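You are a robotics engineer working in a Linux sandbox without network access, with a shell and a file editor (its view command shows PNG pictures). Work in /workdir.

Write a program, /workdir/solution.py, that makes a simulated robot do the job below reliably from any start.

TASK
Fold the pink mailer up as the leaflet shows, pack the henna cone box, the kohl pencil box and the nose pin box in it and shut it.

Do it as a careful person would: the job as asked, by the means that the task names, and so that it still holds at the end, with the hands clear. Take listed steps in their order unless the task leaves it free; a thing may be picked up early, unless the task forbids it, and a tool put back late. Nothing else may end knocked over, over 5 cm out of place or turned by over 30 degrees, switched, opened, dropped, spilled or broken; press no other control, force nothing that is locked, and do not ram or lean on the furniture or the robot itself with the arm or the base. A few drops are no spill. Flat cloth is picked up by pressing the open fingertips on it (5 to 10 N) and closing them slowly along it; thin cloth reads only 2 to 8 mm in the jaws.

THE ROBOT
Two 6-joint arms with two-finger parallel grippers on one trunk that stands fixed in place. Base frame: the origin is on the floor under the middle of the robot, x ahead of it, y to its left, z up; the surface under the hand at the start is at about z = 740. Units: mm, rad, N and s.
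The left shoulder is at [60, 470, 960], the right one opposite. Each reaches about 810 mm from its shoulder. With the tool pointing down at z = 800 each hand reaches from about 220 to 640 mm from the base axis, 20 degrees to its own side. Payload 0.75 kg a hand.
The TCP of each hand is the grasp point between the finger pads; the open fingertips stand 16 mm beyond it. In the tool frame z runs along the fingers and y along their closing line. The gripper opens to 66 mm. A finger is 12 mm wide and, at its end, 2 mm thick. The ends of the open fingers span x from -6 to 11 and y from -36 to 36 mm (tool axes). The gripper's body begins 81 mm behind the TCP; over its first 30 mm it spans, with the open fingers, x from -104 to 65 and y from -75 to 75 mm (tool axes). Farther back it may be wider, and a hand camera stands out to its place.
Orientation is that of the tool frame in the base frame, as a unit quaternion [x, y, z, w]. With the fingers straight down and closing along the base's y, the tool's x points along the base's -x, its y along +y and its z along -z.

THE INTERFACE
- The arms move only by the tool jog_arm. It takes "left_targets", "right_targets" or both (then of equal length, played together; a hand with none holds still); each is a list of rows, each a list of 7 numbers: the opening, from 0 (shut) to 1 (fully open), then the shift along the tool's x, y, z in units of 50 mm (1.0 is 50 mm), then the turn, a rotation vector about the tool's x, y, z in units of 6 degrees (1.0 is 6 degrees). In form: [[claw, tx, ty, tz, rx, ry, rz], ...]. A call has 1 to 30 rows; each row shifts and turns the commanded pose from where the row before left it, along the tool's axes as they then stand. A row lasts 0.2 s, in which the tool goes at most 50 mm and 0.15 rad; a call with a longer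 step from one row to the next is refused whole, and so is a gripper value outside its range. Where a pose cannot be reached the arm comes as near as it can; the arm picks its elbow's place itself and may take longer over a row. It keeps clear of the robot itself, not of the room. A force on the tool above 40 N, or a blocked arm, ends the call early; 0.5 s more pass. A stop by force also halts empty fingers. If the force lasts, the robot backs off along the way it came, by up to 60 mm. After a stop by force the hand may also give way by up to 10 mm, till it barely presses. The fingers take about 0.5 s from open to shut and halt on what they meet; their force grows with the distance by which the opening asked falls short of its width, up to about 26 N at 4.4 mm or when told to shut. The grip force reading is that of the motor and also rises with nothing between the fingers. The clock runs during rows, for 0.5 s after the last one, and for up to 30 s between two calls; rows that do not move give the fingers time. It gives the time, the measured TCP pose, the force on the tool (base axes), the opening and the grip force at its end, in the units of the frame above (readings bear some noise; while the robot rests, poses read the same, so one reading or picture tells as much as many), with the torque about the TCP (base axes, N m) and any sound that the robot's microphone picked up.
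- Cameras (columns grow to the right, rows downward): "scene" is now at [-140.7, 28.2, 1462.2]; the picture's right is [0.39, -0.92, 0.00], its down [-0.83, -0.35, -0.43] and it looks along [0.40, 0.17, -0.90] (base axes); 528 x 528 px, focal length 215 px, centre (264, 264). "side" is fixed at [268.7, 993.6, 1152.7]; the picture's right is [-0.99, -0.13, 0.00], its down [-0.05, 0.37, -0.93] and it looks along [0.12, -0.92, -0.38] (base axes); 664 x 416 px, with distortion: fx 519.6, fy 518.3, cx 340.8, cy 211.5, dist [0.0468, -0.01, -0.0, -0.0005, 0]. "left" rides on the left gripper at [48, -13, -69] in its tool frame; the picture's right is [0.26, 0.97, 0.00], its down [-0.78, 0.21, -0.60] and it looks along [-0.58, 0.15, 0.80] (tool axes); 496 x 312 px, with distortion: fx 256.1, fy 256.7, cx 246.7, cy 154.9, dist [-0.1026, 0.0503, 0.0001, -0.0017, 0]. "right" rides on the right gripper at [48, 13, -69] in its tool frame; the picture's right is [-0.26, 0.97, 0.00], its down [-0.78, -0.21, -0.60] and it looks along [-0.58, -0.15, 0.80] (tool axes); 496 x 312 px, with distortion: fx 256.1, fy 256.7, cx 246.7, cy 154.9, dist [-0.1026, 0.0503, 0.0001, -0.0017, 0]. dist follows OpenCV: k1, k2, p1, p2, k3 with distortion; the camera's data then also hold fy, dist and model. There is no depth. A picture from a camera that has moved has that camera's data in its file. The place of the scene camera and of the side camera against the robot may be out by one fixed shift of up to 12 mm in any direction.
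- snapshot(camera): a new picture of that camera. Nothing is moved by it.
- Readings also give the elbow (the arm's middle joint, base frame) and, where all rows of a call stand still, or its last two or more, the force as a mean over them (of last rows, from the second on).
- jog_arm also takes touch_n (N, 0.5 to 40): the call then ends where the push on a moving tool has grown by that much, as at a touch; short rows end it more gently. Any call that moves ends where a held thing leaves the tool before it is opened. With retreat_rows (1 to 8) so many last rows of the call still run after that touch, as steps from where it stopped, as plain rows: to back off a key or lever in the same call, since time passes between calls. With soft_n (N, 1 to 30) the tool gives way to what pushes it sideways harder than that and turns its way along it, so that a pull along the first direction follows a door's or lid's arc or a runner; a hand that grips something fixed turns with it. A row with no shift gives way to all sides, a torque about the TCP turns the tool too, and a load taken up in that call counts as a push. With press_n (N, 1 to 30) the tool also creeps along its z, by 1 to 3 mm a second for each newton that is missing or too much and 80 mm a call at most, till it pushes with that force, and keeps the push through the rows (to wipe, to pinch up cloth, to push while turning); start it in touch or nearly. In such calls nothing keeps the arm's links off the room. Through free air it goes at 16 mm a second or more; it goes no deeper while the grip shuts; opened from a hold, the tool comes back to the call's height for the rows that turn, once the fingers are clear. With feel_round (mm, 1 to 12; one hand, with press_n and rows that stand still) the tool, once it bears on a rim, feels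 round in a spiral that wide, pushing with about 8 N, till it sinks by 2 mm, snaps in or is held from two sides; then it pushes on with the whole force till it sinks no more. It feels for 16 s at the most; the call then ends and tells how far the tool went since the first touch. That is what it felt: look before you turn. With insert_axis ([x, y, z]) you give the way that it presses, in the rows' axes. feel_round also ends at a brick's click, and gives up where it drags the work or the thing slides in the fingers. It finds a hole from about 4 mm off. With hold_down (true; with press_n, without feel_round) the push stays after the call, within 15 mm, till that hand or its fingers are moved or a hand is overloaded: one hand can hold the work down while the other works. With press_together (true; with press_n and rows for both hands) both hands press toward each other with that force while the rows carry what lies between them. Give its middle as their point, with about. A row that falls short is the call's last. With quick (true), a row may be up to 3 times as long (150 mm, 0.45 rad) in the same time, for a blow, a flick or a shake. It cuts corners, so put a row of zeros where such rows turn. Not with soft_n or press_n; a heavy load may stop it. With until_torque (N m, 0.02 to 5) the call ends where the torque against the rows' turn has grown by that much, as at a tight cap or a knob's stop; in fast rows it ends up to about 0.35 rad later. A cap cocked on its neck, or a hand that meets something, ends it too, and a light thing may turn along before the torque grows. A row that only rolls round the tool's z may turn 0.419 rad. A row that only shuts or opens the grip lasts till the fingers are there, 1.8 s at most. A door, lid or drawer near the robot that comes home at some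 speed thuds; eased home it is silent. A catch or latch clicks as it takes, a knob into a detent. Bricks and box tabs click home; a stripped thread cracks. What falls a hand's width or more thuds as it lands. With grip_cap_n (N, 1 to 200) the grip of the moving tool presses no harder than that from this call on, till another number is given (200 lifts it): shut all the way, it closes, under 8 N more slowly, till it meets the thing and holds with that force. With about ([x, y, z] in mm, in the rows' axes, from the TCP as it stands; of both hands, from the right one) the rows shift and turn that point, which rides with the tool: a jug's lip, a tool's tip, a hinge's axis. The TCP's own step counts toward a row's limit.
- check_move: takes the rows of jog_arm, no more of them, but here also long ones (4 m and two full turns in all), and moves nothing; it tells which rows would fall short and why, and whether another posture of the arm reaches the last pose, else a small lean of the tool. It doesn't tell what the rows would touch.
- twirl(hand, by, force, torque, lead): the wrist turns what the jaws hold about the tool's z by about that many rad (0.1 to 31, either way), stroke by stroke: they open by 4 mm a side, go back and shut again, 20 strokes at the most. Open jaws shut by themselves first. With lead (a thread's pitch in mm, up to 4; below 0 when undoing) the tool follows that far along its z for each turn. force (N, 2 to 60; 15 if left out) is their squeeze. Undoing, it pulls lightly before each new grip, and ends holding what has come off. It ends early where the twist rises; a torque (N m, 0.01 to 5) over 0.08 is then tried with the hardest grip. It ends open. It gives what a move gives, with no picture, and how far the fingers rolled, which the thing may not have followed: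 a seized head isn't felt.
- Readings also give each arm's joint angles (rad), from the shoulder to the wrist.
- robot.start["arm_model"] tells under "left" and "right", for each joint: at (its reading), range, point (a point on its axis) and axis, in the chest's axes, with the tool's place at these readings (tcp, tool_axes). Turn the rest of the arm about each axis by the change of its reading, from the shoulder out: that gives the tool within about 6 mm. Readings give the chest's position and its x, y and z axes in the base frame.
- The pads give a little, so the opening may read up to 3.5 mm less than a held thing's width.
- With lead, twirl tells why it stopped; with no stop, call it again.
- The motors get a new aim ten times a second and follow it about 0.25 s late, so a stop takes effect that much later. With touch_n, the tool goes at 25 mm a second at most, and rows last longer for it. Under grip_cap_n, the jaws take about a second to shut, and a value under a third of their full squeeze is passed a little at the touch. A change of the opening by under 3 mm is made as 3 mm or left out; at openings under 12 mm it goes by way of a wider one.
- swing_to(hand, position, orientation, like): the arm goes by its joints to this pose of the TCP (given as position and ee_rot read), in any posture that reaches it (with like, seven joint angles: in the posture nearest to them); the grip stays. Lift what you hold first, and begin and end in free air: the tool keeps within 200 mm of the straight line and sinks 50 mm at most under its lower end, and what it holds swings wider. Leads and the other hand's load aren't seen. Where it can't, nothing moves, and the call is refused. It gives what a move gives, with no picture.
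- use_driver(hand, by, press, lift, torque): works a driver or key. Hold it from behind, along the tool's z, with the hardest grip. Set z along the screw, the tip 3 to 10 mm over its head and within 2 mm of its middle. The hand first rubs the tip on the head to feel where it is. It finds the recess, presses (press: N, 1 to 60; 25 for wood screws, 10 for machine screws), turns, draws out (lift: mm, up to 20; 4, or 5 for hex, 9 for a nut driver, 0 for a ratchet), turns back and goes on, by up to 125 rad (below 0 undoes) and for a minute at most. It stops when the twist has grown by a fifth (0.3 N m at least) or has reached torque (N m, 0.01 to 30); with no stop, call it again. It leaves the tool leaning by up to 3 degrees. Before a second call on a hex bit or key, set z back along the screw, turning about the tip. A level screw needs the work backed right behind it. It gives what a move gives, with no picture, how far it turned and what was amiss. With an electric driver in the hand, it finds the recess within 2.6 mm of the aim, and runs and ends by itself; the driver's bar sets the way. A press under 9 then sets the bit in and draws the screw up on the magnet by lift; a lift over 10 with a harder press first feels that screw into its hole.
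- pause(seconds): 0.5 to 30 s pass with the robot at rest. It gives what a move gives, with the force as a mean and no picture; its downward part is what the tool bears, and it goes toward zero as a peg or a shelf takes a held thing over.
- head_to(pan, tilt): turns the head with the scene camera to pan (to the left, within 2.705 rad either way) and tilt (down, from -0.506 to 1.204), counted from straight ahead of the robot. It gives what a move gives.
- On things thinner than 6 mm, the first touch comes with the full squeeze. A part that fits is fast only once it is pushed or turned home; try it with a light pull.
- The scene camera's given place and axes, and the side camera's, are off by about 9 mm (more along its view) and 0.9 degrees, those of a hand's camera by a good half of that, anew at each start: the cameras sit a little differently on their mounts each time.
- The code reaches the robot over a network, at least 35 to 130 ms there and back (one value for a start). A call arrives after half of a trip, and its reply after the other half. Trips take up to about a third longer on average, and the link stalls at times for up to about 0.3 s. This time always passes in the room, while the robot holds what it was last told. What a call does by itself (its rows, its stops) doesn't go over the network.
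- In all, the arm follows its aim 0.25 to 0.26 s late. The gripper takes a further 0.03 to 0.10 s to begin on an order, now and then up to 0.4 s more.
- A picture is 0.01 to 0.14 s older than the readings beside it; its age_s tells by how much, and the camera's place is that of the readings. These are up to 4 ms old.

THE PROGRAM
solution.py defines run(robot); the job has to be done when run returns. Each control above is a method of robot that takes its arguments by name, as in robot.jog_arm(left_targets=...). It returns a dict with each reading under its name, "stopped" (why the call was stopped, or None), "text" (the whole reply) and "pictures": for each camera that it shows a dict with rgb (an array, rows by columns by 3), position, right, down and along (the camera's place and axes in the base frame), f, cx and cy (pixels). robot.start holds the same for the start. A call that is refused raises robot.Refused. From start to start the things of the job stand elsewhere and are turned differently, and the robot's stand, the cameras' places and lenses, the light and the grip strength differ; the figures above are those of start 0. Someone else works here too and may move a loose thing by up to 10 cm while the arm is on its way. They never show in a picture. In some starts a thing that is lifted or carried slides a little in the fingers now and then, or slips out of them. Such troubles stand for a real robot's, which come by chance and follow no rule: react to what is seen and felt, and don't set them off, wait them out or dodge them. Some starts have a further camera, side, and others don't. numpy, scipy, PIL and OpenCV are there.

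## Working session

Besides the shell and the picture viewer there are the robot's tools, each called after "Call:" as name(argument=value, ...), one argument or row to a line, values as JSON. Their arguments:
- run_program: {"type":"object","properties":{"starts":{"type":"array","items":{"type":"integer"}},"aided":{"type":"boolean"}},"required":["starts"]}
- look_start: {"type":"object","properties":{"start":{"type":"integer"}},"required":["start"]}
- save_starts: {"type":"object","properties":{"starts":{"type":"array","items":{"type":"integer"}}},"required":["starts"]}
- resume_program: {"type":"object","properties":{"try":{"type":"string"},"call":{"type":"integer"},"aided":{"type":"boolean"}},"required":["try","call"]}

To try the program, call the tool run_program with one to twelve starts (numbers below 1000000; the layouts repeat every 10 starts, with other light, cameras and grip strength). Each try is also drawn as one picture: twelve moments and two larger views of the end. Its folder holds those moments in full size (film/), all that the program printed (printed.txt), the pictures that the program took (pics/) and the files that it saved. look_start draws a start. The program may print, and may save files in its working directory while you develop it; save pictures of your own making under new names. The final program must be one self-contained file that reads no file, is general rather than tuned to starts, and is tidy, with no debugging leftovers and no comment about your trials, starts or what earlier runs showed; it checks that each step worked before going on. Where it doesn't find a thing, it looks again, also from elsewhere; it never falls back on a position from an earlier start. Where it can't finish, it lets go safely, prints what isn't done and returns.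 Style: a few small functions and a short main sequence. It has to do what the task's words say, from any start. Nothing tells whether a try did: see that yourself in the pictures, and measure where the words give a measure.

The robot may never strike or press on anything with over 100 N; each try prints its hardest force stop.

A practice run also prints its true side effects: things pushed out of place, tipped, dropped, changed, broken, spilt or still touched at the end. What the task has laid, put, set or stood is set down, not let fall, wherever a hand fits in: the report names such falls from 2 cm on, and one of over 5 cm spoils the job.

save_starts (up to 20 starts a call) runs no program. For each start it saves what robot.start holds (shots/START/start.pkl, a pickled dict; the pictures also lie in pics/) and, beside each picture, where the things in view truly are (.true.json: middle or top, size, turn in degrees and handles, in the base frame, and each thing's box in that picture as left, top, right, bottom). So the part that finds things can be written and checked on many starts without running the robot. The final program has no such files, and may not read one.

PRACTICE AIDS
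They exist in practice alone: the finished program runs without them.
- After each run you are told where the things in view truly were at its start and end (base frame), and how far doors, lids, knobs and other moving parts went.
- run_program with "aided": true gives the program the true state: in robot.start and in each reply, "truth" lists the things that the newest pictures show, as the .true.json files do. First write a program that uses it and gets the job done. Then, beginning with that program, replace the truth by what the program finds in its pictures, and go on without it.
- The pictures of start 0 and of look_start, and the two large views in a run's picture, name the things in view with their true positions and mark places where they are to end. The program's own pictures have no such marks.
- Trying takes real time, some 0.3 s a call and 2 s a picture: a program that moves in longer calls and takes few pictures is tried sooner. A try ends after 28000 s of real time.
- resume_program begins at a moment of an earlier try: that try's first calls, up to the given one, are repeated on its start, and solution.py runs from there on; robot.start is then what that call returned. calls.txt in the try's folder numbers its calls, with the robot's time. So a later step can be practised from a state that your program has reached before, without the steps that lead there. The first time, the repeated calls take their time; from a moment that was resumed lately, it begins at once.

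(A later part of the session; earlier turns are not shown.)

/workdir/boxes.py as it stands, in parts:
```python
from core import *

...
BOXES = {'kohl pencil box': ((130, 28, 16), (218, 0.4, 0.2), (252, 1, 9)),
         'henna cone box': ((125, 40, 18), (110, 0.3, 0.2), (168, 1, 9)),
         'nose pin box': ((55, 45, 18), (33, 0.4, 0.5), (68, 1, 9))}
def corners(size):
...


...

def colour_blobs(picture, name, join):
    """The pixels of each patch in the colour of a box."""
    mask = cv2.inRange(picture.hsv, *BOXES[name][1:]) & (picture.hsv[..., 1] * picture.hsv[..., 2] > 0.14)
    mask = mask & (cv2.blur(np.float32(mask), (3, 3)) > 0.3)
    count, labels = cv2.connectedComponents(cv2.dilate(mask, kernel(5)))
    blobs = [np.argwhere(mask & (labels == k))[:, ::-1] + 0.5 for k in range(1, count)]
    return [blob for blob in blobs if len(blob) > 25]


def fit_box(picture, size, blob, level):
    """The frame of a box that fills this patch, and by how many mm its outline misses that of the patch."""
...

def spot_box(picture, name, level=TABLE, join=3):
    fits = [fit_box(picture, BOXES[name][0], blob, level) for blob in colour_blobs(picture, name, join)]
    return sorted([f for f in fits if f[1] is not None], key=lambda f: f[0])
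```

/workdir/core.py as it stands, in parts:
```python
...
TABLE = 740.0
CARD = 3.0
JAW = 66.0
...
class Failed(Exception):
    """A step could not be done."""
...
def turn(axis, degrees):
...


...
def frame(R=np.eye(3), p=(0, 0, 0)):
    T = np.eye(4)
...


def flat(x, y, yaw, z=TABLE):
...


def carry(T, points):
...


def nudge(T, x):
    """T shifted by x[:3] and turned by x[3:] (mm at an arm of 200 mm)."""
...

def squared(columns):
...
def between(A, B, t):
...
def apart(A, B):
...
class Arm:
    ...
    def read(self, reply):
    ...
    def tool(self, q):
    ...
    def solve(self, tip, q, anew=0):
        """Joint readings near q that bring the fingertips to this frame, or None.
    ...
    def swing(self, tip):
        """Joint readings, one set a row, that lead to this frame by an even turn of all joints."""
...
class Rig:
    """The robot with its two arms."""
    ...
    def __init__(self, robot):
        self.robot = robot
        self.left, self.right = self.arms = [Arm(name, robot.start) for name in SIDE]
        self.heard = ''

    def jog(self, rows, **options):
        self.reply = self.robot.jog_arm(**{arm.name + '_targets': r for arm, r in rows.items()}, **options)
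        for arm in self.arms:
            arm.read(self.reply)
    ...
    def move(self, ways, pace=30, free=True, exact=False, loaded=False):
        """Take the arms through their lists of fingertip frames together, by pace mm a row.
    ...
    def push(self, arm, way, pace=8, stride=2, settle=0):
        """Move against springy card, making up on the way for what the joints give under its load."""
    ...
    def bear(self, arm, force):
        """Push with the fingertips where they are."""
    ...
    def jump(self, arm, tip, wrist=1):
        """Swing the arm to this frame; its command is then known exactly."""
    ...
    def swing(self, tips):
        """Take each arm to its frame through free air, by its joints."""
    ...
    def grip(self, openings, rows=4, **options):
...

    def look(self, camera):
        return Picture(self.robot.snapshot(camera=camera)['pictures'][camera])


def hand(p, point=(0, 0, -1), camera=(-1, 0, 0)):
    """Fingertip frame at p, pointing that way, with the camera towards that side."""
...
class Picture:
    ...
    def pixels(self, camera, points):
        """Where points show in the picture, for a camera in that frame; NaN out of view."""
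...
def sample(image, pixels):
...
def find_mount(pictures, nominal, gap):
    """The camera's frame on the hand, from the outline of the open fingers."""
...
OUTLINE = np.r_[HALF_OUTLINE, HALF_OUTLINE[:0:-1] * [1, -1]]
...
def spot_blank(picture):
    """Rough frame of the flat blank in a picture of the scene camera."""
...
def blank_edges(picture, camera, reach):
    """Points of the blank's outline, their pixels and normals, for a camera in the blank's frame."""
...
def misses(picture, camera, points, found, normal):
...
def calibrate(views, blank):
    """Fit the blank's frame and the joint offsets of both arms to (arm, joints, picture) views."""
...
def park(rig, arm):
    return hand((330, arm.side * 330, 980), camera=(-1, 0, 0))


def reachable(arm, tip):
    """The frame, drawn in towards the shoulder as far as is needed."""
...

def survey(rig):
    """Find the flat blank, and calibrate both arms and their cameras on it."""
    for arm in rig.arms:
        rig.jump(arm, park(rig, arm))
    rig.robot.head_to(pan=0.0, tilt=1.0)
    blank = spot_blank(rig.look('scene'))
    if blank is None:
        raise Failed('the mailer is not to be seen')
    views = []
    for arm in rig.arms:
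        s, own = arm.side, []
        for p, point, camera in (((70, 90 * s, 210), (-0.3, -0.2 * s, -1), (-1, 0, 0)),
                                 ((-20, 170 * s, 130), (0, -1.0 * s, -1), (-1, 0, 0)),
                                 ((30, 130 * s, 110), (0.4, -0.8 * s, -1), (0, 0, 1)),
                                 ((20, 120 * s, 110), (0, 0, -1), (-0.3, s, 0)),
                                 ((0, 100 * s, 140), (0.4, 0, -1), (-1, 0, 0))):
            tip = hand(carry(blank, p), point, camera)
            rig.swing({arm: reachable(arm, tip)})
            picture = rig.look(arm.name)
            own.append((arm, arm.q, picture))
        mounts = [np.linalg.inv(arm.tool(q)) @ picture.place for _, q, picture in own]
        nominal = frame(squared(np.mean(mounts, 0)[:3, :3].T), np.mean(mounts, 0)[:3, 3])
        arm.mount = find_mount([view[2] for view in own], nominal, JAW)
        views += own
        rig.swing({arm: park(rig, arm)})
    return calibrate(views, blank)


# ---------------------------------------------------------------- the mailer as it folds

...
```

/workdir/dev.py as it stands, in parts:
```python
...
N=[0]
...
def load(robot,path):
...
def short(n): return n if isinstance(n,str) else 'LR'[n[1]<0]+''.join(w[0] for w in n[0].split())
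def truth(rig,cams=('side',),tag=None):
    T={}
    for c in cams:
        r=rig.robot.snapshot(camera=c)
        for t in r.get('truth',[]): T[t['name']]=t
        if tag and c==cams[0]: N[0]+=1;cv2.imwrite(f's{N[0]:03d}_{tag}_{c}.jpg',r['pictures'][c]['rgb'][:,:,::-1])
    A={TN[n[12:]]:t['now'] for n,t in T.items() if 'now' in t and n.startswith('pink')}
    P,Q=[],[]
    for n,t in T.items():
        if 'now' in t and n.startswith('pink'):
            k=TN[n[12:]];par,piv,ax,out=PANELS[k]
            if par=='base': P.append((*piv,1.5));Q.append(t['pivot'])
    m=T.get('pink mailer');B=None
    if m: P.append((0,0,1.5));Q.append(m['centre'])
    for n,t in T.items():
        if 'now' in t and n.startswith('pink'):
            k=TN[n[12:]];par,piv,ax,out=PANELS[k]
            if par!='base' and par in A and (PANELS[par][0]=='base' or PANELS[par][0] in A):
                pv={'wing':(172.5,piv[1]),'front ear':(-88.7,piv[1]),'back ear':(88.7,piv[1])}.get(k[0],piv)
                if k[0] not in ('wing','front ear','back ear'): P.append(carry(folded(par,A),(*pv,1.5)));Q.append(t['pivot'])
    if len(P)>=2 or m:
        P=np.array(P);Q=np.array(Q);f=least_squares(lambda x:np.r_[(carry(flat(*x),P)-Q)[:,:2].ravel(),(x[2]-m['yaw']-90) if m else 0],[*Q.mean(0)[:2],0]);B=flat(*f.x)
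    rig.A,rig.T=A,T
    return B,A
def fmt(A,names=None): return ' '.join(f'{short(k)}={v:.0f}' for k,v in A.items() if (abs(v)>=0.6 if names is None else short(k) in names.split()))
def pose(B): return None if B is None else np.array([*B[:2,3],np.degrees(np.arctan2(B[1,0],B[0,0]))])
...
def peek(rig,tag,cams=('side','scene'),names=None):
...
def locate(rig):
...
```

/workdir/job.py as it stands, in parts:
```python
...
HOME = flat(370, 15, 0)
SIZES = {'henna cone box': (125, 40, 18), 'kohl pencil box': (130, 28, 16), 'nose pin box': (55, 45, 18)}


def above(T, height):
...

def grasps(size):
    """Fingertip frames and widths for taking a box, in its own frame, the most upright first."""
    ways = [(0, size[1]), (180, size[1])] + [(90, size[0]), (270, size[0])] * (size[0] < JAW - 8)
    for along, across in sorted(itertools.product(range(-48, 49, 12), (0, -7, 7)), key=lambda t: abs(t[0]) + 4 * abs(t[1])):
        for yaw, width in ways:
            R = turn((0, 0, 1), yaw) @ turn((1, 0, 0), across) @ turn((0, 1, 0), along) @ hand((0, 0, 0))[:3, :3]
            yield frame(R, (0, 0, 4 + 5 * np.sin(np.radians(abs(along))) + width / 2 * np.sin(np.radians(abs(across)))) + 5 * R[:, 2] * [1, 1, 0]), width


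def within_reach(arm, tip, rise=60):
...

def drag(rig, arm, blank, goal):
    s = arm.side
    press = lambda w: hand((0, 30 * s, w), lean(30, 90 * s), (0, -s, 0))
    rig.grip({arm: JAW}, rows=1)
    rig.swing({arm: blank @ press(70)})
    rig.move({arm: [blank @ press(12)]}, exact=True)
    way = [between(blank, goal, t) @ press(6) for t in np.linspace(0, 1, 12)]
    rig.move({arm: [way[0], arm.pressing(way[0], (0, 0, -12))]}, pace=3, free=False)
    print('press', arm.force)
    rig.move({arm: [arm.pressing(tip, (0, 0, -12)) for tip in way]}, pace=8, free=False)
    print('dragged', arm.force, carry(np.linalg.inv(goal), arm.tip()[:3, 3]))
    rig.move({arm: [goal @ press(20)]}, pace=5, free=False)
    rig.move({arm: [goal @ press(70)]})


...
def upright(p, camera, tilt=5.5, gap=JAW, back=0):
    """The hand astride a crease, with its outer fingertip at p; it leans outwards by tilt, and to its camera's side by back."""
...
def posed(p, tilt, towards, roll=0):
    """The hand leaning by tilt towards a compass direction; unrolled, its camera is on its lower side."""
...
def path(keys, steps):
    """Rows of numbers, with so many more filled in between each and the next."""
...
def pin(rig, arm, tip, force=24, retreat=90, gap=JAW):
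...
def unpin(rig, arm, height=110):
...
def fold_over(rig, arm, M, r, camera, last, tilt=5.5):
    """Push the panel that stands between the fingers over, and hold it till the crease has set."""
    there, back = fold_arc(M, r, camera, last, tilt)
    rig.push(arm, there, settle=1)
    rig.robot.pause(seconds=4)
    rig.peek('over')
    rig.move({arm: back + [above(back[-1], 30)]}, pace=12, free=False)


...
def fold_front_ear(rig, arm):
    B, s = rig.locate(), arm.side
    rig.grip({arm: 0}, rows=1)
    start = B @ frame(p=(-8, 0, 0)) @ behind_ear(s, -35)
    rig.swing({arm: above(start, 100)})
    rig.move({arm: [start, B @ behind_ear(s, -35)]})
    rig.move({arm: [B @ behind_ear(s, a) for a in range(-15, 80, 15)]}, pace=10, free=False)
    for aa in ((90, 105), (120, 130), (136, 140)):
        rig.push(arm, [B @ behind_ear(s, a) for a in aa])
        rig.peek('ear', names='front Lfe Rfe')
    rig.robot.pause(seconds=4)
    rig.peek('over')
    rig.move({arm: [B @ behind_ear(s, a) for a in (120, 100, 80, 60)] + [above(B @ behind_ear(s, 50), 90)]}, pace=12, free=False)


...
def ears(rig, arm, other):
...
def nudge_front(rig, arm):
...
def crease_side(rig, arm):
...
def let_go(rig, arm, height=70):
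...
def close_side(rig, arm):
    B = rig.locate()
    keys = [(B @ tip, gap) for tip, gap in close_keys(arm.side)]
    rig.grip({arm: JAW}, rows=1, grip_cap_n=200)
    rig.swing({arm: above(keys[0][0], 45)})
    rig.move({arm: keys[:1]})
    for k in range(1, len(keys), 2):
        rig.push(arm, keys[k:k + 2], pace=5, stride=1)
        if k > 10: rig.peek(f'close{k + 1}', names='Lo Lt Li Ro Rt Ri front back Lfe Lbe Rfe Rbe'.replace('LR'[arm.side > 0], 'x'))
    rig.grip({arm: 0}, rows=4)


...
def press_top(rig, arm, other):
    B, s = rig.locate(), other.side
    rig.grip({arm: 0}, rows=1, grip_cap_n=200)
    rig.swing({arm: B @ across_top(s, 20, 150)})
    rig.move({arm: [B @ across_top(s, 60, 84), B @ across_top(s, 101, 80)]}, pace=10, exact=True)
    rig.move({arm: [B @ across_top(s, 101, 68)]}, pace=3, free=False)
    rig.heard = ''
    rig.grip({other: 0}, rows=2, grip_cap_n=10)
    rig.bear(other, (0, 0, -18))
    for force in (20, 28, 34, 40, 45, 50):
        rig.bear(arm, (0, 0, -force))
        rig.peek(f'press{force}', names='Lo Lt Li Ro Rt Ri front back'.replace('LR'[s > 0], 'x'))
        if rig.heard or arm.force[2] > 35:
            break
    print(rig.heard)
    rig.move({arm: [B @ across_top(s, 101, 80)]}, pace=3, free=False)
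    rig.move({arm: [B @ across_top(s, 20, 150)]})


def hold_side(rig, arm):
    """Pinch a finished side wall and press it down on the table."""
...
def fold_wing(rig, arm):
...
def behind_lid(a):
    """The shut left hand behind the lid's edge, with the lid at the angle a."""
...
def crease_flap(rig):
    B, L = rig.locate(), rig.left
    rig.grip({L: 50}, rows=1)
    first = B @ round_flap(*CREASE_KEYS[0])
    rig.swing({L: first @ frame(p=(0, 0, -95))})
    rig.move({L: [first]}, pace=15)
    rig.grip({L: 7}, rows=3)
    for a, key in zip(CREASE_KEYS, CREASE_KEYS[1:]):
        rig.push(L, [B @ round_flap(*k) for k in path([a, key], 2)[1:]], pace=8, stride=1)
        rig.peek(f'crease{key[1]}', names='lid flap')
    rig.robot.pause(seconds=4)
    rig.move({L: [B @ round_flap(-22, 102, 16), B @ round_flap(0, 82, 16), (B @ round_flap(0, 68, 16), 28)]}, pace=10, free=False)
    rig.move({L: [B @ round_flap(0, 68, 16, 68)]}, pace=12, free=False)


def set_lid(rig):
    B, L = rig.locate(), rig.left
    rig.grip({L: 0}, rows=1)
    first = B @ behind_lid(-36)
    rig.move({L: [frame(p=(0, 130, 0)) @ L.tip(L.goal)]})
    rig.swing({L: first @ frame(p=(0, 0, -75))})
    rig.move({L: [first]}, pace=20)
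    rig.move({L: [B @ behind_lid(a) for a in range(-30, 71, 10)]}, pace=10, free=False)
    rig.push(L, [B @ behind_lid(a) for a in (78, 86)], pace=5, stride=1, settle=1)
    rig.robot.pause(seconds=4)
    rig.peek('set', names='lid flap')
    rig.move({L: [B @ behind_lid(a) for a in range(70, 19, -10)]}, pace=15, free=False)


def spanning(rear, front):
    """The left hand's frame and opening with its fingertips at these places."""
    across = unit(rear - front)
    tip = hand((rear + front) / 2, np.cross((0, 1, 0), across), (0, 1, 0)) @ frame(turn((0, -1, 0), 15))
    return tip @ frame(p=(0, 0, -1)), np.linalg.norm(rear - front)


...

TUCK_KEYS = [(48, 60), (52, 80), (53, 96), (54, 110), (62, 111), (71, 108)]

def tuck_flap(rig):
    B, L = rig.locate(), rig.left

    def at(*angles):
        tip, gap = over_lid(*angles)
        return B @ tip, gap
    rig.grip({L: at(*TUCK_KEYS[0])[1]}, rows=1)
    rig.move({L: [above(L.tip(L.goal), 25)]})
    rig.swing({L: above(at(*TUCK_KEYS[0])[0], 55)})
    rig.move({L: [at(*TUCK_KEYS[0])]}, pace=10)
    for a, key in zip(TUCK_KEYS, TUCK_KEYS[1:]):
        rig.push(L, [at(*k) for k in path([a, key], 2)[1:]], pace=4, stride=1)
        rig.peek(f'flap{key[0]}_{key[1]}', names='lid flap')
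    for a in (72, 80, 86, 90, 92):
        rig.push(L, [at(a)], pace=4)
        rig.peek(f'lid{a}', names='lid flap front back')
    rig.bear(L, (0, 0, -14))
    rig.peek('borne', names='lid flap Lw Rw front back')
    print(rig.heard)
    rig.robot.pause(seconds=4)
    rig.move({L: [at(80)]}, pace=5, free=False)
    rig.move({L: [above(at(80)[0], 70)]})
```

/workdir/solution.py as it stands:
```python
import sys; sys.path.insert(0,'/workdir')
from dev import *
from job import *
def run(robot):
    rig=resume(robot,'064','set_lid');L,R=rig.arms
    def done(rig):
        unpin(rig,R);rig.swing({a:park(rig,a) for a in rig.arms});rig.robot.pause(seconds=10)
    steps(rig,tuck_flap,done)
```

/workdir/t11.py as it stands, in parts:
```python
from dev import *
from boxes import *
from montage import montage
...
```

```bash
cd /workdir && python - <<'E'
s=open('core.py').read()
s=s.replace('''    def look(self, camera):
        return Picture(self.robot.snapshot(camera=camera)['pictures'][camera])
''','''    def look(self, arm=None):
        """A picture from the camera of this arm, or else of the scene; its place is as calibrated."""
        name = arm.name if arm else 'scene'
        reply = self.robot.snapshot(camera=name)
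        picture = Picture(reply['pictures'][name], self.whites.get(name))
        self.whites[name] = picture.white
        if arm and arm.mount is not None:
            picture.place = arm.tool(arm.q) @ arm.mount
        elif not arm and self.head is not None:
            picture.place = self.head
        self.seen(name, reply, picture)
        return picture
''')
s=s.replace("        self.heard = ''\n\n    def jog","        self.heard = ''\n        self.whites = {}                    # the table's colour in each camera\n        self.head = None                    # true frame of the scene camera\n\n    def jog")
s=s.replace('''    return hand((330, arm.side * 330, 980), camera=(-1, 0, 0))''','''    return hand((330, 15 + arm.side * 270, 960), camera=(-0.3, arm.side, 0))''')
a=s.index('def survey');b=s.index('# ---------------------------------------------------------------- the mailer as it folds')
s=s[:a]+'''def fit_head(picture, blank):
    """The true frame of the scene camera, from its picture of the blank."""
    x = np.zeros(6)
    for reach in (8, 4, 2, 2):
        edges = blank_edges(picture, np.linalg.inv(blank) @ nudge(picture.place, x), reach)
        x = least_squares(lambda x: np.r_[misses(picture, np.linalg.inv(blank) @ nudge(picture.place, x), *edges),
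                                          x / [9, 9, 9, 3, 3, 3]], x, loss='cauchy', f_scale=reach / 4).x
    return nudge(picture.place, x)


def tour(rig, arm, blank):
    """Views of the blank from several postures of the arm."""
    s, views = arm.side, [(arm, arm.q, rig.look(arm))]
    for p, point, camera in (((70, 90 * s, 210), (-0.3, -0.2 * s, -1), (-1, 0, 0)),
                             ((-20, 170 * s, 130), (0, -1.0 * s, -1), (-1, 0, 0)),
                             ((30, 130 * s, 110), (0.4, -0.8 * s, -1), (0, 0, 1)),
                             ((0, 100 * s, 140), (0.4, 0, -1), (-1, 0, 0)),
                             ((20, 120 * s, 110), (0, 0, -1), (-0.3, s, 0))):
        rig.swing({arm: reachable(arm, hand(carry(blank, p), point, camera))})
        views.append((arm, arm.q, rig.look(arm)))
    rig.swing({arm: park(rig, arm)})
    if arm.mount is None:
        nominal = np.mean([np.linalg.inv(arm.tool(q)) @ picture.place for _, q, picture in views], 0)
        arm.mount = find_mount([view[2] for view in views], frame(squared(nominal[:3, :3].T), nominal[:3, 3]), JAW)
    return views


def survey(rig):
    """Find the flat blank, and calibrate both arms and all cameras on it."""
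    for arm in rig.arms:
        rig.jump(arm, park(rig, arm))
    rig.robot.head_to(pan=0.0, tilt=1.0)
    blank = spot_blank(rig.look())
    for _ in range(4):
        if blank is None:
            raise Failed('the mailer is not to be seen')
        views = [view for arm in rig.arms for view in tour(rig, arm, blank)]
        before, picture = blank, rig.look()
        blank = spot_blank(picture)
        if blank is not None and apart(before, blank)[0] < 7 and apart(before, blank)[1] < 0.06:
            break
    blank = calibrate(views, blank)
    rig.head = fit_head(picture, blank)
    return blank


'''+s[b:]
open('core.py','w').write(s)

s=open('boxes.py').read()
s=s.replace('def colour_blobs(picture, name, join)','def colour_blobs(picture, name)')
a=s.index('def spot_box')
s=s[:a]+'''def spot_box(picture, name, level, worst):
    """Frames of what looks like this box in the picture, the likeliest first."""
    fits = [fit_box(picture, BOXES[name][0], blob, level) for blob in colour_blobs(picture, name)]
    print('spot', name, [(round(miss, 1), box[:2, 3]) for miss, box in fits if box is not None])
    return [box for miss, box in sorted(fits, key=lambda fit: fit[0]) if miss < worst]
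'''
open('boxes.py','w').write(s)

s=open('job.py').read()
s=s.replace("from core import *","from boxes import *")
s=s.replace("SIZES = {'henna cone box': (125, 40, 18), 'kohl pencil box': (130, 28, 16), 'nose pin box': (55, 45, 18)}\n","")
a=s.index('def grasps');b=s.index('def drag')
s=s[:a]+'''def within_reach(arm, tip, rise=100):
    q = arm.solve(above(tip, rise), arm.zero, anew=True)
    return q is not None and abs(q[5]) < 2.6 and q[4] > 0.25 and arm.solve(tip, q) is not None


def nearer(rig, place):
    return rig.left if place[1, 3] > 0 else rig.right


def look_at(rig, arm, place):
    """A close picture of this place, or None if it is too far."""
    towards = np.degrees(np.arctan2(*(arm.pivots[1] - place[:3, 3])[1::-1]))
    for tilt in (0, 10, -10, 20, -20, -30, -40):
        tip = posed(place[:3, 3], tilt, towards) @ frame(p=(50, 0, -170))
        if within_reach(arm, tip, 0):
            rig.grip({arm: JAW}, rows=1, grip_cap_n=200)
            rig.swing({arm: tip})
            return rig.look(arm)


def guesses(rig, name):
    """Places where the box may be, as seen with the arms in one place after another."""
    for x, y in ((0, 0), (60, 200), (110, -110)):
        rig.swing({arm: frame(p=(x, y * arm.side, 0)) @ park(rig, arm) for arm in rig.arms})
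        for arm in (None, *rig.arms):
            yield from spot_box(rig.look(arm), name, TABLE, 30)


def find_box(rig, name, likely=()):
    """The arm that is over the box, and the box's frame; likely lists (arm, place) to try first."""
    for arm, place in itertools.chain(likely, ((nearer(rig, place), place) for place in guesses(rig, name))):
        for _ in range(3):
            picture = look_at(rig, arm, place)
            found = spot_box(picture, name, place[2, 3], 4) if picture else []
            if not found:
                break
            if apart(found[0], place)[0] < 30:
                return arm, found[0]
            place = found[0]
    raise Failed(f'the {name} is not to be found')


def grasps(size, most):
    """Fingertip frames for taking a box across its width, in its own frame, the most upright first."""
    leans = itertools.product(range(-most, most + 1, 12), (0, -7, 7) if most > 36 else (0,))
    for along, across in sorted(leans, key=lambda t: abs(t[0]) + 4 * abs(t[1])):
        for yaw in (0, 180) + (90, 270) * (most > 36 and size[0] < JAW - 8):
            R = turn((0, 0, 1), yaw) @ turn((1, 0, 0), across) @ turn((0, 1, 0), along) @ hand((0, 0, 0))[:3, :3]
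            yield frame(R, (4 * R[0, 2], 4 * R[1, 2], 4.5 + abs(along) / 16 + abs(across) / 3))


def plan_shift(arm, size, box, places, most=48):
    """A grasp on the box and the first of the places to which it can take it."""
    for grasp in grasps(size, most):
        for place in places if within_reach(arm, box @ grasp) else ():
            if within_reach(arm, place @ grasp):
                return grasp, place


def take(rig, arm, name, box, grasp):
    """Lift the box; tells whether it is in the hand."""
    tip, size = box @ grasp, BOXES[name][0]
    rig.swing({arm: above(tip, 100)})
    if any(apart(box, now)[0] > 9 for now in spot_box(rig.look(arm), name, box[2, 3], 4)[:1]):
        return False
    rig.move({arm: [(above(tip, 25), min(JAW, abs(grasp[:3, 1]) @ size + 24))]}, pace=20, exact=True)
    rig.move({arm: [tip]}, pace=6)
    rig.grip({arm: 0}, rows=3, grip_cap_n=7)
    print('grip', arm.gap, grasp[:3, 2])
    rig.move({arm: [above(tip, 100)]}, pace=15)
    return arm.gap > 10


def set_down(rig, arm, tip):
    rig.move({arm: [above(tip, 10)]}, pace=10, exact=True)
    rig.move({arm: [tip]}, pace=4, free=False)
    rig.grip({arm: min(JAW, arm.gap + 9)}, rows=3, grip_cap_n=200)
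    rig.move({arm: [above(tip, 100)]}, pace=12)


def room(name, box, blanks):
    """How far the box lies from the flat blank, wherever that is among these frames."""
    hull, points = cv2.convexHull(np.float32(OUTLINE)), carry(box, np.r_[corners(BOXES[name][0])[::2], [(0, 0, 0)]])
    return min(-cv2.pointPolygonTest(hull, p[:2], True) for blank in blanks for p in carry(np.linalg.inv(blank), points))


def free_places(picture, arm, name, box, blanks):
    """Places on bare table, out of the blank's way, from which the arm can take the box upright."""
    size, found = BOXES[name][0], []
    area = np.array(list(itertools.product(np.linspace(-0.5, 0.5, 15), np.linspace(-0.5, 0.5, 9), [0]))) * np.add(size, 50)
    bare = np.float32((picture.hsv[..., 1] < 0.25) & (picture.hsv[..., 2] > 0.5))
    places = [flat(x, y * arm.side, yaw) for x in range(270, 520, 15) for y in range(280, 500, 15) for yaw in (0, 90)]
    for place in sorted(places, key=lambda place: apart(place, box)[0]):
        if np.all(sample(bare, picture.pixels(picture.place, carry(place, area))) > 0.5) and room(name, place, blanks) > 60:
            found += [place, place @ flat(0, 0, 180, 0)]
    return found[:60]


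def put_aside(rig, arm, name, box, picture, blanks):
    """Take the box to a free place; gives where it is likely to be now."""
    plan = plan_shift(arm, BOXES[name][0], box, free_places(picture, arm, name, box, blanks))
    if plan is None:
        raise Failed(f'the {name} cannot be put aside')
    grasp, place = plan
    if not take(rig, arm, name, box, grasp):
        return box
    rig.swing({arm: above(place @ grasp, 100)})
    if arm.gap > 10:
        set_down(rig, arm, place @ grasp)
    return place


def clear_way(rig):
    """Put aside the boxes that lie on the blank or on its way to the place of work."""
    for name in BOXES:
        likely = []
        for _ in range(5):
            rig.swing({arm: park(rig, arm) for arm in rig.arms})
            blank, picture = rig.locate(), rig.look()
            blanks = [between(blank, HOME, t) for t in np.linspace(0, 1, 5)]
            arm, box = find_box(rig, name, likely)
            rig.box(name, box)
            if room(name, box, blanks) > 40:
                break
            likely = [(arm, put_aside(rig, arm, name, box, picture, blanks))]
        else:
            raise Failed(f'the {name} is in the way')


def pack_box(rig, name, level, most):
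    """Lay the box along the middle of the mailer at this level, with the hand leaning by most degrees or less."""
    size, likely = BOXES[name][0], []
    rig.swing({arm: park(rig, arm) for arm in rig.arms})
    mailer, picture = rig.locate(), rig.look()
    for _ in range(8):
        arm, box = find_box(rig, name, likely)
        rig.box(name, box)
        ends = carry(np.linalg.inv(mailer) @ box, corners(size))[:, :2]
        if np.all(np.abs(ends) < (size[1] / 2 + 10, 74)):
            return
        plan = plan_shift(arm, size, box, [mailer @ flat(0, 0, yaw, level) for yaw in (90, 270)], most)
        if plan is None:
            likely = [(arm, put_aside(rig, arm, name, box, picture, [mailer]))]
            continue
        grasp, inside = plan[0], np.linalg.inv(mailer) @ plan[1]
        likely = [(arm, box)]
        if take(rig, arm, name, box, grasp):
            rig.swing({arm: above(mailer @ inside @ grasp, 100 - level)})
            mailer = rig.locate()
            likely = [(arm, mailer @ inside)]
            if arm.gap > 10:
                rig.move({arm: [above(mailer @ inside @ grasp, 75 - level)]}, pace=10, exact=True)
                set_down(rig, arm, mailer @ inside @ grasp)
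    raise Failed(f'the {name} is not packed')


def pack(rig):
    level = CARD
    for name, most in zip(BOXES, (12, 24, 36)):
        pack_box(rig, name, level, most)
        level += BOXES[name][0][2]
    rig.swing({arm: park(rig, arm) for arm in rig.arms})


'''+s[b:]
open('job.py','w').write(s)
E
grep -n "" runs/055*/solution.py runs/059*/solution.py runs/046*/solution.py runs/036*/solution.py runs/054*/solution.py | cut -d: -f3- | grep -v import
```

```text
def run(robot):
    rig=resume(robot,'054','bend_lid_back');L,R=rig.arms
    def press_l(rig):
        press_top(rig,R,L);rig.grip({L:0},rows=2,grip_cap_n=200)
        print(ftip(rig.locate(),L))
    def crease_r(rig): crease_side(rig,R)
    def close_r(rig):
        close_side(rig,R)
        if R.gap>18: raise Failed('not closed')
    def press_r(rig):
        let_go(rig,L);press_top(rig,L,R);let_go(rig,R);rig.swing({a:park(rig,a) for a in rig.arms})
    steps(rig,press_l,crease_r,close_r,press_r)
def run(robot):
    rig=resume(robot,'058','wing_l');L,R=rig.arms
    def wing_r(rig):
        hold_side(rig,L);fold_wing(rig,R);let_go(rig,L);rig.swing({a:park(rig,a) for a in rig.arms})
    def done(rig):
        unpin(rig,R);rig.swing({a:park(rig,a) for a in rig.arms});rig.robot.pause(seconds=10)
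    steps(rig,wing_r,sweep_lid,tuck_flap,press_lid,done)
def run(robot):
    rig=resume(robot,'043','prep_l');L,R=rig.arms
    def close_l(rig): close_side(rig,L)
    def nudged(rig): nudge_front(rig,L)
    steps(rig,nudged,close_l)
def run(robot):
    rig=resume(robot,'025');L,R=rig.arms
    def home(rig):
        drag(rig,L,rig.locate(),HOME);rig.swing({L:park(rig,L)})
    steps(rig,home,fold_front,fold_back)
def run(robot):
    rig=resume(robot,'053','handle');L,R=rig.arms
    def close_l(rig):
        close_side(rig,L)
        if L.gap>18: raise Failed('not closed')
    def press_l(rig): press_top(rig,R,L)
    steps(rig,close_l,bend_lid_back,press_l)
```

```bash
cd /workdir && cat t9.py | head -30; ls shots/*/pics/000_side.png | wc -l; ls shots/*/pics/000_side.png | cut -d/ -f2 | sort -n | tr '\n' ' '; cat runs/065*/printed.txt | cut -c1-150; grep -h "set\b\|== set_lid" runs/064*/printed.txt | cut -c1-200
```

```text
from clear import *
E={(w+' ear',t):90 for w in ('front','back') for t in (1,-1)}
A={'front':90,'back':90,'lid':-52,**E,**{(n,t):90 for n in ('outer','top','inner','wing') for t in (1,-1)}}
for B in (flat(361,19,-2),flat(378,10,3)):
  H={-1:(B@on_wall_top(-1),66)}
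  K=[tuple(k) for k in path(TUCK_KEYS,2)]+[(a,) for a in (72,80,90)]
  sweep([('up',{**H,1:(above(B@over_lid(*K[0])[0],55),60)},{**A,'lid':50,'flap':60})]+[(np.round(k),{**H,1:(B@over_lid(*k)[0],round(over_lid(*k)[1]))},{**A,'lid':k[0],'flap':(*k,95)[1]}) for k in K],skip=('Rtip','Rfin','/lid','/flap'),B=B,lim=30)
print(over_lid(54,110))
20
0 1 2 3 4 5 6 7 8 9 10 11 12 13 14 15 16 17 18 19 [1] flap52_80 [362.8  23.   -3. ] flap=68 lid=56 F [ 4 -6 -1] [ 2  0 23] gap 53 66
[2] flap53_96 [362.8  23.   -3. ] flap=89 lid=59 F [ 0 -4  0] [ 3 -1 22] gap 48 66
[3] flap54_110 [362.9  22.9  -3. ] flap=105 lid=62 F [-1 -3  1] [ 3 -2 23] gap 42 66
[4] flap62_111 [363.3  22.9  -3.2] flap=106 lid=71 F [-3  1  3] [ 3  0 23] gap 42 66
[5] flap71_108 [363.4  22.9  -3.2] flap=103 lid=77 F [-4  2  3] [ 1 -1 23] gap 42 66
[6] lid72 [363.3  23.1  -3.2] flap=99 lid=76 front=88 back=89 F [-2  3  0] [ 1  0 23] gap 63 66
[7] lid80 [363.3  23.   -3.2] flap=98 lid=78 front=89 back=89 F [0 0 4] [ 2  0 23] gap 63 66
[8] lid86 [363.4  23.   -3.2] flap=95 front=89 lid=84 back=91 F [1 1 4] [ 2 -1 23] gap 63 66
[9] lid90 [363.3  23.   -3.2] flap=91 front=89 lid=88 back=91 F [1 2 3] [ 2 -1 24] gap 63 66
[10] lid92 [363.3  23.   -3.2] front=89 flap=89 lid=91 back=91 F [0 1 4] [ 1  0 23] gap 63 66
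[11] borne [363.3  22.9  -3.2] Rw=90 front=89 flap=88 lid=91 back=91 Lw=91 F [ 0 -1  9] [ 1  0 23] gap 63 66

[12] == tuck_flap [363.3  23.   -3.2] Rt=78 Rw=90 Ro=90 Ri=101 lid=91 flap=88 front=89 back=91 Lt=75 Lw=91 Li=104 Lo=90 F [ 0  0 -2] [ 1  0 24] gap 63
[13] == done [363.3  23.2  -3.2] Lt=75 Lo=90 Li=104 Lw=91 Rt=78 Ro=90 Ri=101 Rw=90 F [ 3 -2  1] [ 1  0 -2] gap 63 66
[1] set [362.9  23.   -3. ] lid=85 flap=58 F [0 0 5] [ 2  0 23] gap 0 66
[2] == set_lid [362.8  22.9  -2.9] Rt=78 Rw=90 Ro=90 Ri=101 Lw=91 lid=50 Lt=75 flap=58 front=90 back=91 Lo=90 F [-4  1  1] [ 3  0 23] gap 0 66
```

```bash
cd /workdir && python - <<'E'
s=open('job.py').read()
s=s.replace('''    rig.move({L: [B @ behind_lid(a) for a in range(-30, 71, 10)]}, pace=10, free=False)
    rig.push(L, [B @ behind_lid(a) for a in (78, 86)], pace=5, stride=1, settle=1)
    rig.robot.pause(seconds=4)
    rig.peek('set', names='lid flap')
    rig.move({L: [B @ behind_lid(a) for a in range(70, 19, -10)]}, pace=15, free=False)''','''    rig.move({L: [B @ behind_lid(a) for a in range(-30, 61, 10)]}, pace=10, free=False)
    rig.push(L, [B @ behind_lid(a) for a in (66, 72)], pace=5, stride=1, settle=1)
    rig.robot.pause(seconds=4)
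    rig.peek('set', names='lid flap')
    rig.move({L: [B @ behind_lid(a) for a in range(60, 9, -10)]}, pace=15, free=False)''')
s=s.replace("frame(turn((0, -1, 0), 15))\n    return tip @ frame(p=(0, 0, -1))","frame(turn((0, -1, 0), 22))\n    return tip @ frame(p=(0, 0, -1))")
s=s.replace("TUCK_KEYS = [(48, 60), (52, 80), (53, 96), (54, 110), (62, 111), (71, 108)]","TUCK_KEYS = [(37, 62), (42, 80), (45, 96), (46, 110), (54, 111), (62, 111), (71, 108)]")
s=s.replace('''    for force in (20, 28, 34, 40, 45, 50):
        rig.bear(arm, (0, 0, -force))
        rig.peek(f'press{force}', names='Lo Lt Li Ro Rt Ri front back'.replace('LR'[s > 0], 'x'))
        if rig.heard or arm.force[2] > 35:''','''    for force in (20, 28, 34, 39, 43, 47, 50):
        rig.bear(arm, (0, 0, -force))
        rig.peek(f'press{force} {bool(rig.heard)}', names='Lo Lt Li Ro Rt Ri front back'.replace('LR'[s > 0], 'x'))
        if arm.force[2] > (31 if rig.heard else 35):''')
s=s.replace("        if k > 10: rig.peek","        if k > 12: rig.peek")
s=s.replace("        rig.peek('ear', names='front Lfe Rfe')\n","")
s=s.replace("        rig.peek(f'crease{key[1]}', names='lid flap')\n    rig.robot.pause(seconds=4)\n","    rig.robot.pause(seconds=4)\n    rig.peek('over', names='lid flap')\n")
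s=s.replace("        rig.peek(f'lid{a}', names='lid flap front back')\n","")
s+='''

def park_both(rig):
    rig.swing({arm: park(rig, arm) for arm in rig.arms})


def bring_home(rig):
    for _ in range(4):
        park_both(rig)
        blank = rig.locate()
        if apart(blank, HOME)[0] < 8 and apart(blank, HOME)[1] < 0.045:
            return
        drag(rig, nearer(rig, blank), blank, HOME)
    raise Failed('the mailer could not be drawn to the place of work')


def ears_l(rig): ears(rig, rig.left, rig.right)


def ears_r(rig): ears(rig, rig.right, rig.left)


def prep_l(rig):
    L, R = rig.arms
    park_both(rig)
    pin(rig, R, rig.locate() @ posed((40, -40, 3), 25, -60, 180), retreat=110)
    crease_side(rig, L)
    nudge_front(rig, L)
    rig.swing({L: park(rig, L)})
    unpin(rig, R)
    park_both(rig)


def close_l(rig):
    close_side(rig, rig.left)
    if rig.left.gap > 18: raise Failed('not closed')


def press_l(rig):
    press_top(rig, rig.right, rig.left)
    rig.grip({rig.left: 0}, rows=2, grip_cap_n=200)


def crease_r(rig): crease_side(rig, rig.right)


def close_r(rig):
    close_side(rig, rig.right)
    if rig.right.gap > 18: raise Failed('not closed')


def press_r(rig):
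    L, R = rig.arms
    let_go(rig, L)
    press_top(rig, L, R)
    let_go(rig, R)
    park_both(rig)


def wing(rig, arm, other):
    hold_side(rig, other)
    fold_wing(rig, arm)
    let_go(rig, other)
    park_both(rig)


def wing_l(rig): wing(rig, rig.left, rig.right)


def wing_r(rig): wing(rig, rig.right, rig.left)


def done(rig):
    unpin(rig, rig.right)
    park_both(rig)
    rig.locate()


STEPS = [clear_way, bring_home, fold_front, ears_l, ears_r, prep_l, raise_back, close_l, bend_lid_back, press_l, crease_r,
         close_r, press_r, wing_l, wing_r, pack, raise_lid, crease_flap, set_lid, tuck_flap, done]
'''
open('job.py','w').write(s)

s=open('dev.py').read()
a=s.index('LOG=[]');
s=s[:a]+'''def peek(rig,tag,cams=('side',),names=None):
    B,A=truth(rig,cams,tag);print(f'[{N[0]}]',tag,pose(B),fmt(A,names) if names else news(rig,A),'F',*[a.force.round().astype(int) for a in rig.arms],'gap',*[round(a.gap) for a in rig.arms]);return B
Rig.peek=peek
LAST={}
def news(rig,A):
    out={k:v for k,v in A.items() if abs(v-LAST.get(k,0))>=2};LAST.update(out);return ' '.join(f'{short(k)}={v:.0f}' for k,v in out.items())
K=[0];SEEN={}
def seen(rig,name,reply,picture):
    for t in reply.get('truth',[]): SEEN[t['name']]=t
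Rig.seen=seen
def box(rig,name,T):
    t=SEEN.get(name)
    if t: print('box',name[:5],pose(T),'err',pose(T)[:2]-t['centre'][:2],round((pose(T)[2]-t['yaw']+90)%180-90),'tilt',t['tilt'])
Rig.box=box
def record(rig,pics,B,A):
    import traceback
    K[0]+=1;tag='.'.join(f.name for f in traceback.extract_stack() if f.filename.endswith('job.py'))
    pickle.dump(dict(tag=tag,B=B,A=A,pics=[dict(data={**p.data,'rgb':cv2.imencode('.png',p.data['rgb'])[1]},place=p.place,white=p.white) for p in pics],
        arms=[dict(tip=a.tip(),gap=a.gap,force=a.force,q=a.q) for a in rig.arms]),open(f'view{K[0]:03d}.pkl','wb'))
def locate(rig):
    pics=[rig.look(a) for a in (None,*rig.arms)];B,A=truth(rig,('side',),known=SEEN);SEEN.clear()
    record(rig,pics,rig.D@B,A);return rig.D@B
Rig.locate=locate
def mark(rig,tag):
    B=rig.peek('== '+tag,('side','scene'));c=rig.robot.pause(seconds=0.5)['clock']
    pickle.dump(({a.name:dict(a.__dict__) for a in rig.arms},dict(clock=c,rig={k:v for k,v in rig.__dict__.items() if k not in ('robot','arms','left','right','reply')})),open(f'state_{tag}.pkl','wb'))
Rig.mark=mark
def resume(robot,run,tag):
    import glob
    rig,k=load(robot,glob.glob(f'/workdir/runs/{run}*')[0]+f'/state_{tag}.pkl');rig.__dict__.update(k['rig']);return rig
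def begin(robot):
    rig=Rig(robot);B=survey(rig);T,_=truth(rig,('side','scene'));rig.D=B@np.linalg.inv(T);print('survey',pose(B),pose(T));rig.B=B;rig.mark('survey');return rig
def steps(rig,*fs):
    try:
        for f in fs: f(rig);rig.mark(f.__name__)
        real('all steps run')
    except (Failed,rig.robot.Refused) as e:
        import traceback;m=('FAILED',str(e)[:200],[f'{t.name}:{t.lineno}' for t in traceback.extract_tb(e.__traceback__)][1:5]);print(*m);real(*m);rig.peek('failed',('side','scene'))
import builtins
real=builtins.print
def quiet():
    import core,boxes,job,dev
    def to_file(*a): real(*a,file=open('log.txt','a'))
    for m in (core,boxes,job,dev): m.print=to_file
'''
s=s.replace("def truth(rig,cams=('side',),tag=None):\n    T={}","def truth(rig,cams=('side',),tag=None,known={}):\n    T=dict(known)")
s=s.replace("    pics=[rig.look(a) for a in (None,*rig.arms)];B,A","    SEEN.clear();pics=[rig.look(a) for a in (None,*rig.arms)];B,A")
open('dev.py','w').write(s)
open('solution.py','w').write('''import sys; sys.path.insert(0,'/workdir')
from dev import *
from job import *
def run(robot):
    quiet();rig=begin(robot);steps(rig,*STEPS[:2])
''')
E
sed -i "s/'lid':50,'flap':60/'lid':38,'flap':62/" t9.py; python t9.py
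```

```text
L jump -1@[72][[72]..[72]]; Ltip-/front 4@[ 71. 108.][[ 58. 111.]..[90]]; Lfin-/front 6@[ 71. 108.][[ 62. 111.]..[90]] {-1: [0.6, 0.7, 2.1, 2.0, 1.0, -2.8], 1: [1.1, 0.6, 1.7, 0.1, 0.5, -0.6]}
L jump -1@[72][[72]..[72]]; Ltip-/front 4@[ 71. 108.][[ 58. 111.]..[90]]; Lfin-/front 6@[ 71. 108.][[ 62. 111.]..[90]] {-1: [0.5, 0.7, 1.9, 1.8, 1.1, -2.6], 1: [1.1, 0.6, 1.6, 0.0, 0.5, -0.5]}
(array([[  0.1,   0.9,   0.3, -23.8],
       [  0.9,   0. ,  -0.4, -24.6],
       [ -0.4,   0.3,  -0.9, 105.4],
       [  0. ,   0. ,   0. ,   1. ]]), np.float64(40.724086780407916))
```

Call:
run_program(
  starts=[12,13],
  aided=true,
)

```text
start 12: the program ran to its end; ended at 242 s after 177 calls; force stops 0; side effects: none; picture: runs/066_start12/film.png
truly, at the start (base frame, mm): pink mailer middle [353.0, 43.0, 741.0], turned -121.0 degrees; henna cone box middle [608.0, 468.0, 749.0], turned -180.0 degrees; pink mailer inside top [356.0, 41.0, 743.0], turned -121.0 degrees; kohl pencil box middle [442.0, -181.0, 751.0], turned 23.0 degrees; nose pin box middle [610.0, -107.0, 751.0], turned -59.0 degrees; pink mailer left inner wall middle [454.0, 214.0, 741.0], turned to 0.0 degrees (shut 90.0, open 0.0); pink mailer left wall top middle [437.0, 185.0, 741.0], turned to 0.0 degrees (shut 90.0, open 0.0); pink mailer right back ear middle [366.0, -105.0, 741.0], turned to -0.0 degrees (shut 90.0, open 0.0); pink mailer right outer wall middle [287.0, -69.0, 741.0], turned to -0.0 degrees (shut 90.0, open 0.0); pink mailer right wall top middle [269.0, -99.0, 741.0], turned to -0.0 degrees (shut 90.0, open 0.0); pink mailer left outer wall middle [419.0, 155.0, 741.0], turned to -0.0 degrees (shut 90.0, open 0.0); pink mailer right inner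 wall middle [251.0, -129.0, 741.0], turned to -0.0 degrees (shut 90.0, open 0.0); pink mailer right lid wing middle [447.0, -141.0, 741.0], turned to -0.0 degrees (shut 90.0, open 0.0); pink mailer left front ear middle [339.0, 190.0, 741.0], turned to -0.0 degrees (shut 90.0, open 0.0); pink mailer back wall middle [429.0, -2.0, 741.0], turned to -0.0 degrees (shut 90.0, open 0.0); pink mailer right front ear middle [217.0, -16.0, 741.0], turned to -0.0 degrees (shut 90.0, open 0.0)
truly, at the end (base frame, mm): pink mailer middle [359.0, 21.0, 742.0], turned -110.0 degrees; henna cone box middle [608.0, 468.0, 749.0], turned -180.0 degrees; pink mailer inside top [363.0, 20.0, 743.0], turned -110.0 degrees; kohl pencil box middle [323.0, -355.0, 748.0], turned 90.0 degrees; nose pin box middle [461.0, -439.0, 749.0], turned -179.0 degrees; pink mailer left outer wall middle [404.0, 143.0, 742.0], turned to 0.0 degrees (shut 90.0, open 0.0); pink mailer back wall middle [442.0, -9.0, 742.0], turned to -0.0 degrees (shut 90.0, open 0.0); pink mailer front wall middle [277.0, 51.0, 742.0], turned to 0.0 degrees (shut 90.0, open 0.0); pink mailer left back ear middle [482.0, 104.0, 742.0], turned to 0.0 degrees (shut 90.0, open 0.0); pink mailer left front ear middle [319.0, 163.0, 742.0], turned to 0.0 degrees (shut 90.0, open 0.0); pink mailer left wall top middle [415.0, 176.0, 742.0], turned to -0.0 degrees (shut 90.0, open 0.0); pink mailer left inner wall middle [427.0, 208.0, 742.0], turned to -0.0 degrees (shut 90.0, open 0.0); pink mailer right outer wall middle [315.0, -101.0, 742.0], turned to 0.0 degrees (shut 90.0, open 0.0); pink mailer lid middle [523.0, -39.0, 742.0], turned to 0.0 degrees (shut 90.0, open 0.0); pink mailer right back ear middle [400.0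, -121.0, 742.0], turned to 0.0 degrees (shut 90.0, open 0.0); pink mailer right front ear middle [237.0, -62.0, 742.0], turned to 0.0 degrees (shut 90.0, open 0.0)
truly, parts that move: pink mailer left inner wall turns from 90 (shut) to 0 (open) degrees: 0 at the start, 0 to 0 on the way, -0 at the end; pink mailer left wall top turns from 90 (shut) to 0 (open) degrees: 0 at the start, 0 to 0 on the way, -0 at the end; pink mailer right back ear turns from 90 (shut) to 0 (open) degrees: -0 at the start, -0 to -0 on the way, 0 at the end; pink mailer right outer wall turns from 90 (shut) to 0 (open) degrees: -0 at the start, -0 to -0 on the way, 0 at the end; pink mailer right wall top turns from 90 (shut) to 0 (open) degrees: -0 at the start, -0 to -0 on the way, 0 at the end; pink mailer left outer wall turns from 90 (shut) to 0 (open) degrees: -0 at the start, -0 to -0 on the way, 0 at the end; pink mailer right inner wall turns from 90 (shut) to 0 (open) degrees: -0 at the start, -0 to -0 on the way, 0 at the end; pink mailer right lid wing turns from 90 (shut) to 0 (open) degrees: -0 at the start, -0 to -0 on the way, 0 at the end
FAILED the mailer could not be drawn to the place of work ['bring_home:647']

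start 13: the program ran to its end; ended at 211 s after 151 calls; force stops 0; side effects: none; picture: runs/066_start13/film.png
truly, at the start (base frame, mm): pink mailer middle [340.0, -124.0, 741.0], turned -73.0 degrees; henna cone box middle [592.0, 347.0, 749.0], turned 103.0 degrees; pink mailer inside top [344.0, -123.0, 743.0], turned -73.0 degrees; kohl pencil box middle [602.0, -350.0, 748.0], turned -88.0 degrees; nose pin box middle [503.0, -296.0, 749.0], turned 0.0 degrees; pink mailer left back ear middle [386.0, 16.0, 741.0], turned to 0.0 degrees (shut 90.0, open 0.0); pink mailer left wall top middle [290.0, 33.0, 741.0], turned to 0.0 degrees (shut 90.0, open 0.0); pink mailer left inner wall middle [280.0, 66.0, 741.0], turned to 0.0 degrees (shut 90.0, open 0.0); pink mailer left outer wall middle [301.0, 0.0, 741.0], turned to -0.0 degrees (shut 90.0, open 0.0); pink mailer left lid wing middle [473.0, 34.0, 741.0], turned to 0.0 degrees (shut 90.0, open 0.0); pink mailer right outer wall middle [379.0, -248.0, 741.0], turned to -0.0 degrees (shut 90.0, open 0.0); pink mailer right wall top middle [389.0, -281.0, 741.0], turned to 0.0 degrees (shut 90.0, open 0.0); pink mailer left front ear middle [221.0, -36.0, 741.0], turned to -0.0 degrees (shut 90.0, open 0.0); pink mailer right inner wall middle [400.0, -314.0, 741.0], turned to 0.0 degrees (shut 90.0, open 0.0); pink mailer right front ear middle [293.0, -264.0, 741.0], turned to -0.0 degrees (shut 90.0, open 0.0); pink mailer right back ear middle [459.0, -212.0, 741.0], turned to 0.0 degrees (shut 90.0, open 0.0)
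truly, at the end (base frame, mm): pink mailer middle [363.0, 16.0, 742.0], turned -87.0 degrees; henna cone box middle [592.0, 347.0, 749.0], turned 103.0 degrees; pink mailer inside top [367.0, 16.0, 743.0], turned -87.0 degrees; kohl pencil box middle [602.0, -350.0, 748.0], turned -88.0 degrees; nose pin box middle [324.0, -445.0, 749.0], turned -2.0 degrees; pink mailer left outer wall middle [358.0, 146.0, 742.0], turned to 0.0 degrees (shut 90.0, open 0.0); pink mailer back wall middle [452.0, 20.0, 742.0], turned to -0.0 degrees (shut 90.0, open 0.0); pink mailer front wall middle [276.0, 12.0, 742.0], turned to 0.1 degrees (shut 90.0, open 0.0); pink mailer left back ear middle [445.0, 140.0, 742.0], turned to 0.0 degrees (shut 90.0, open 0.0); pink mailer left front ear middle [271.0, 132.0, 742.0], turned to 0.0 degrees (shut 90.0, open 0.0); pink mailer left wall top middle [356.0, 181.0, 742.0], turned to -0.0 degrees (shut 90.0, open 0.0); pink mailer left inner wall middle [355.0, 215.0, 742.0], turned to -0.0 degrees (shut 90.0, open 0.0); pink mailer right outer wall middle [369.0, -114.0, 742.0], turned to 0.0 degrees (shut 90.0, open 0.0); pink mailer lid middle [538.0, 24.0, 741.0], turned to 0.0 degrees (shut 90.0, open 0.0); pink mailer right back ear middle [455.0, -100.0, 742.0], turned to 0.0 degrees (shut 90.0, open 0.0); pink mailer right front ear middle [282.0, -108.0, 742.0], turned to 0.0 degrees (shut 90.0, open 0.0)
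truly, parts that move: pink mailer left back ear turns from 90 (shut) to 0 (open) degrees: 0 at the start, 0 to 0 on the way, 0 at the end; pink mailer left wall top turns from 90 (shut) to 0 (open) degrees: 0 at the start, 0 to 0 on the way, -0 at the end; pink mailer left inner wall turns from 90 (shut) to 0 (open) degrees: 0 at the start, 0 to 0 on the way, -0 at the end; pink mailer left outer wall turns from 90 (shut) to 0 (open) degrees: -0 at the start, -0 to 0.1 on the way, 0 at the end; pink mailer left lid wing turns from 90 (shut) to 0 (open) degrees: 0 at the start, 0 to 0 on the way, 0 at the end; pink mailer right outer wall turns from 90 (shut) to 0 (open) degrees: -0 at the start, -0 to -0 on the way, 0 at the end; pink mailer right wall top turns from 90 (shut) to 0 (open) degrees: 0 at the start, 0 to 0 on the way, -0 at the end; pink mailer left front ear turns from 90 (shut) to 0 (open) degrees: -0 at the start, -0 to -0 on the way, 0 at the end
FAILED the mailer could not be drawn to the place of work ['bring_home:647']
```

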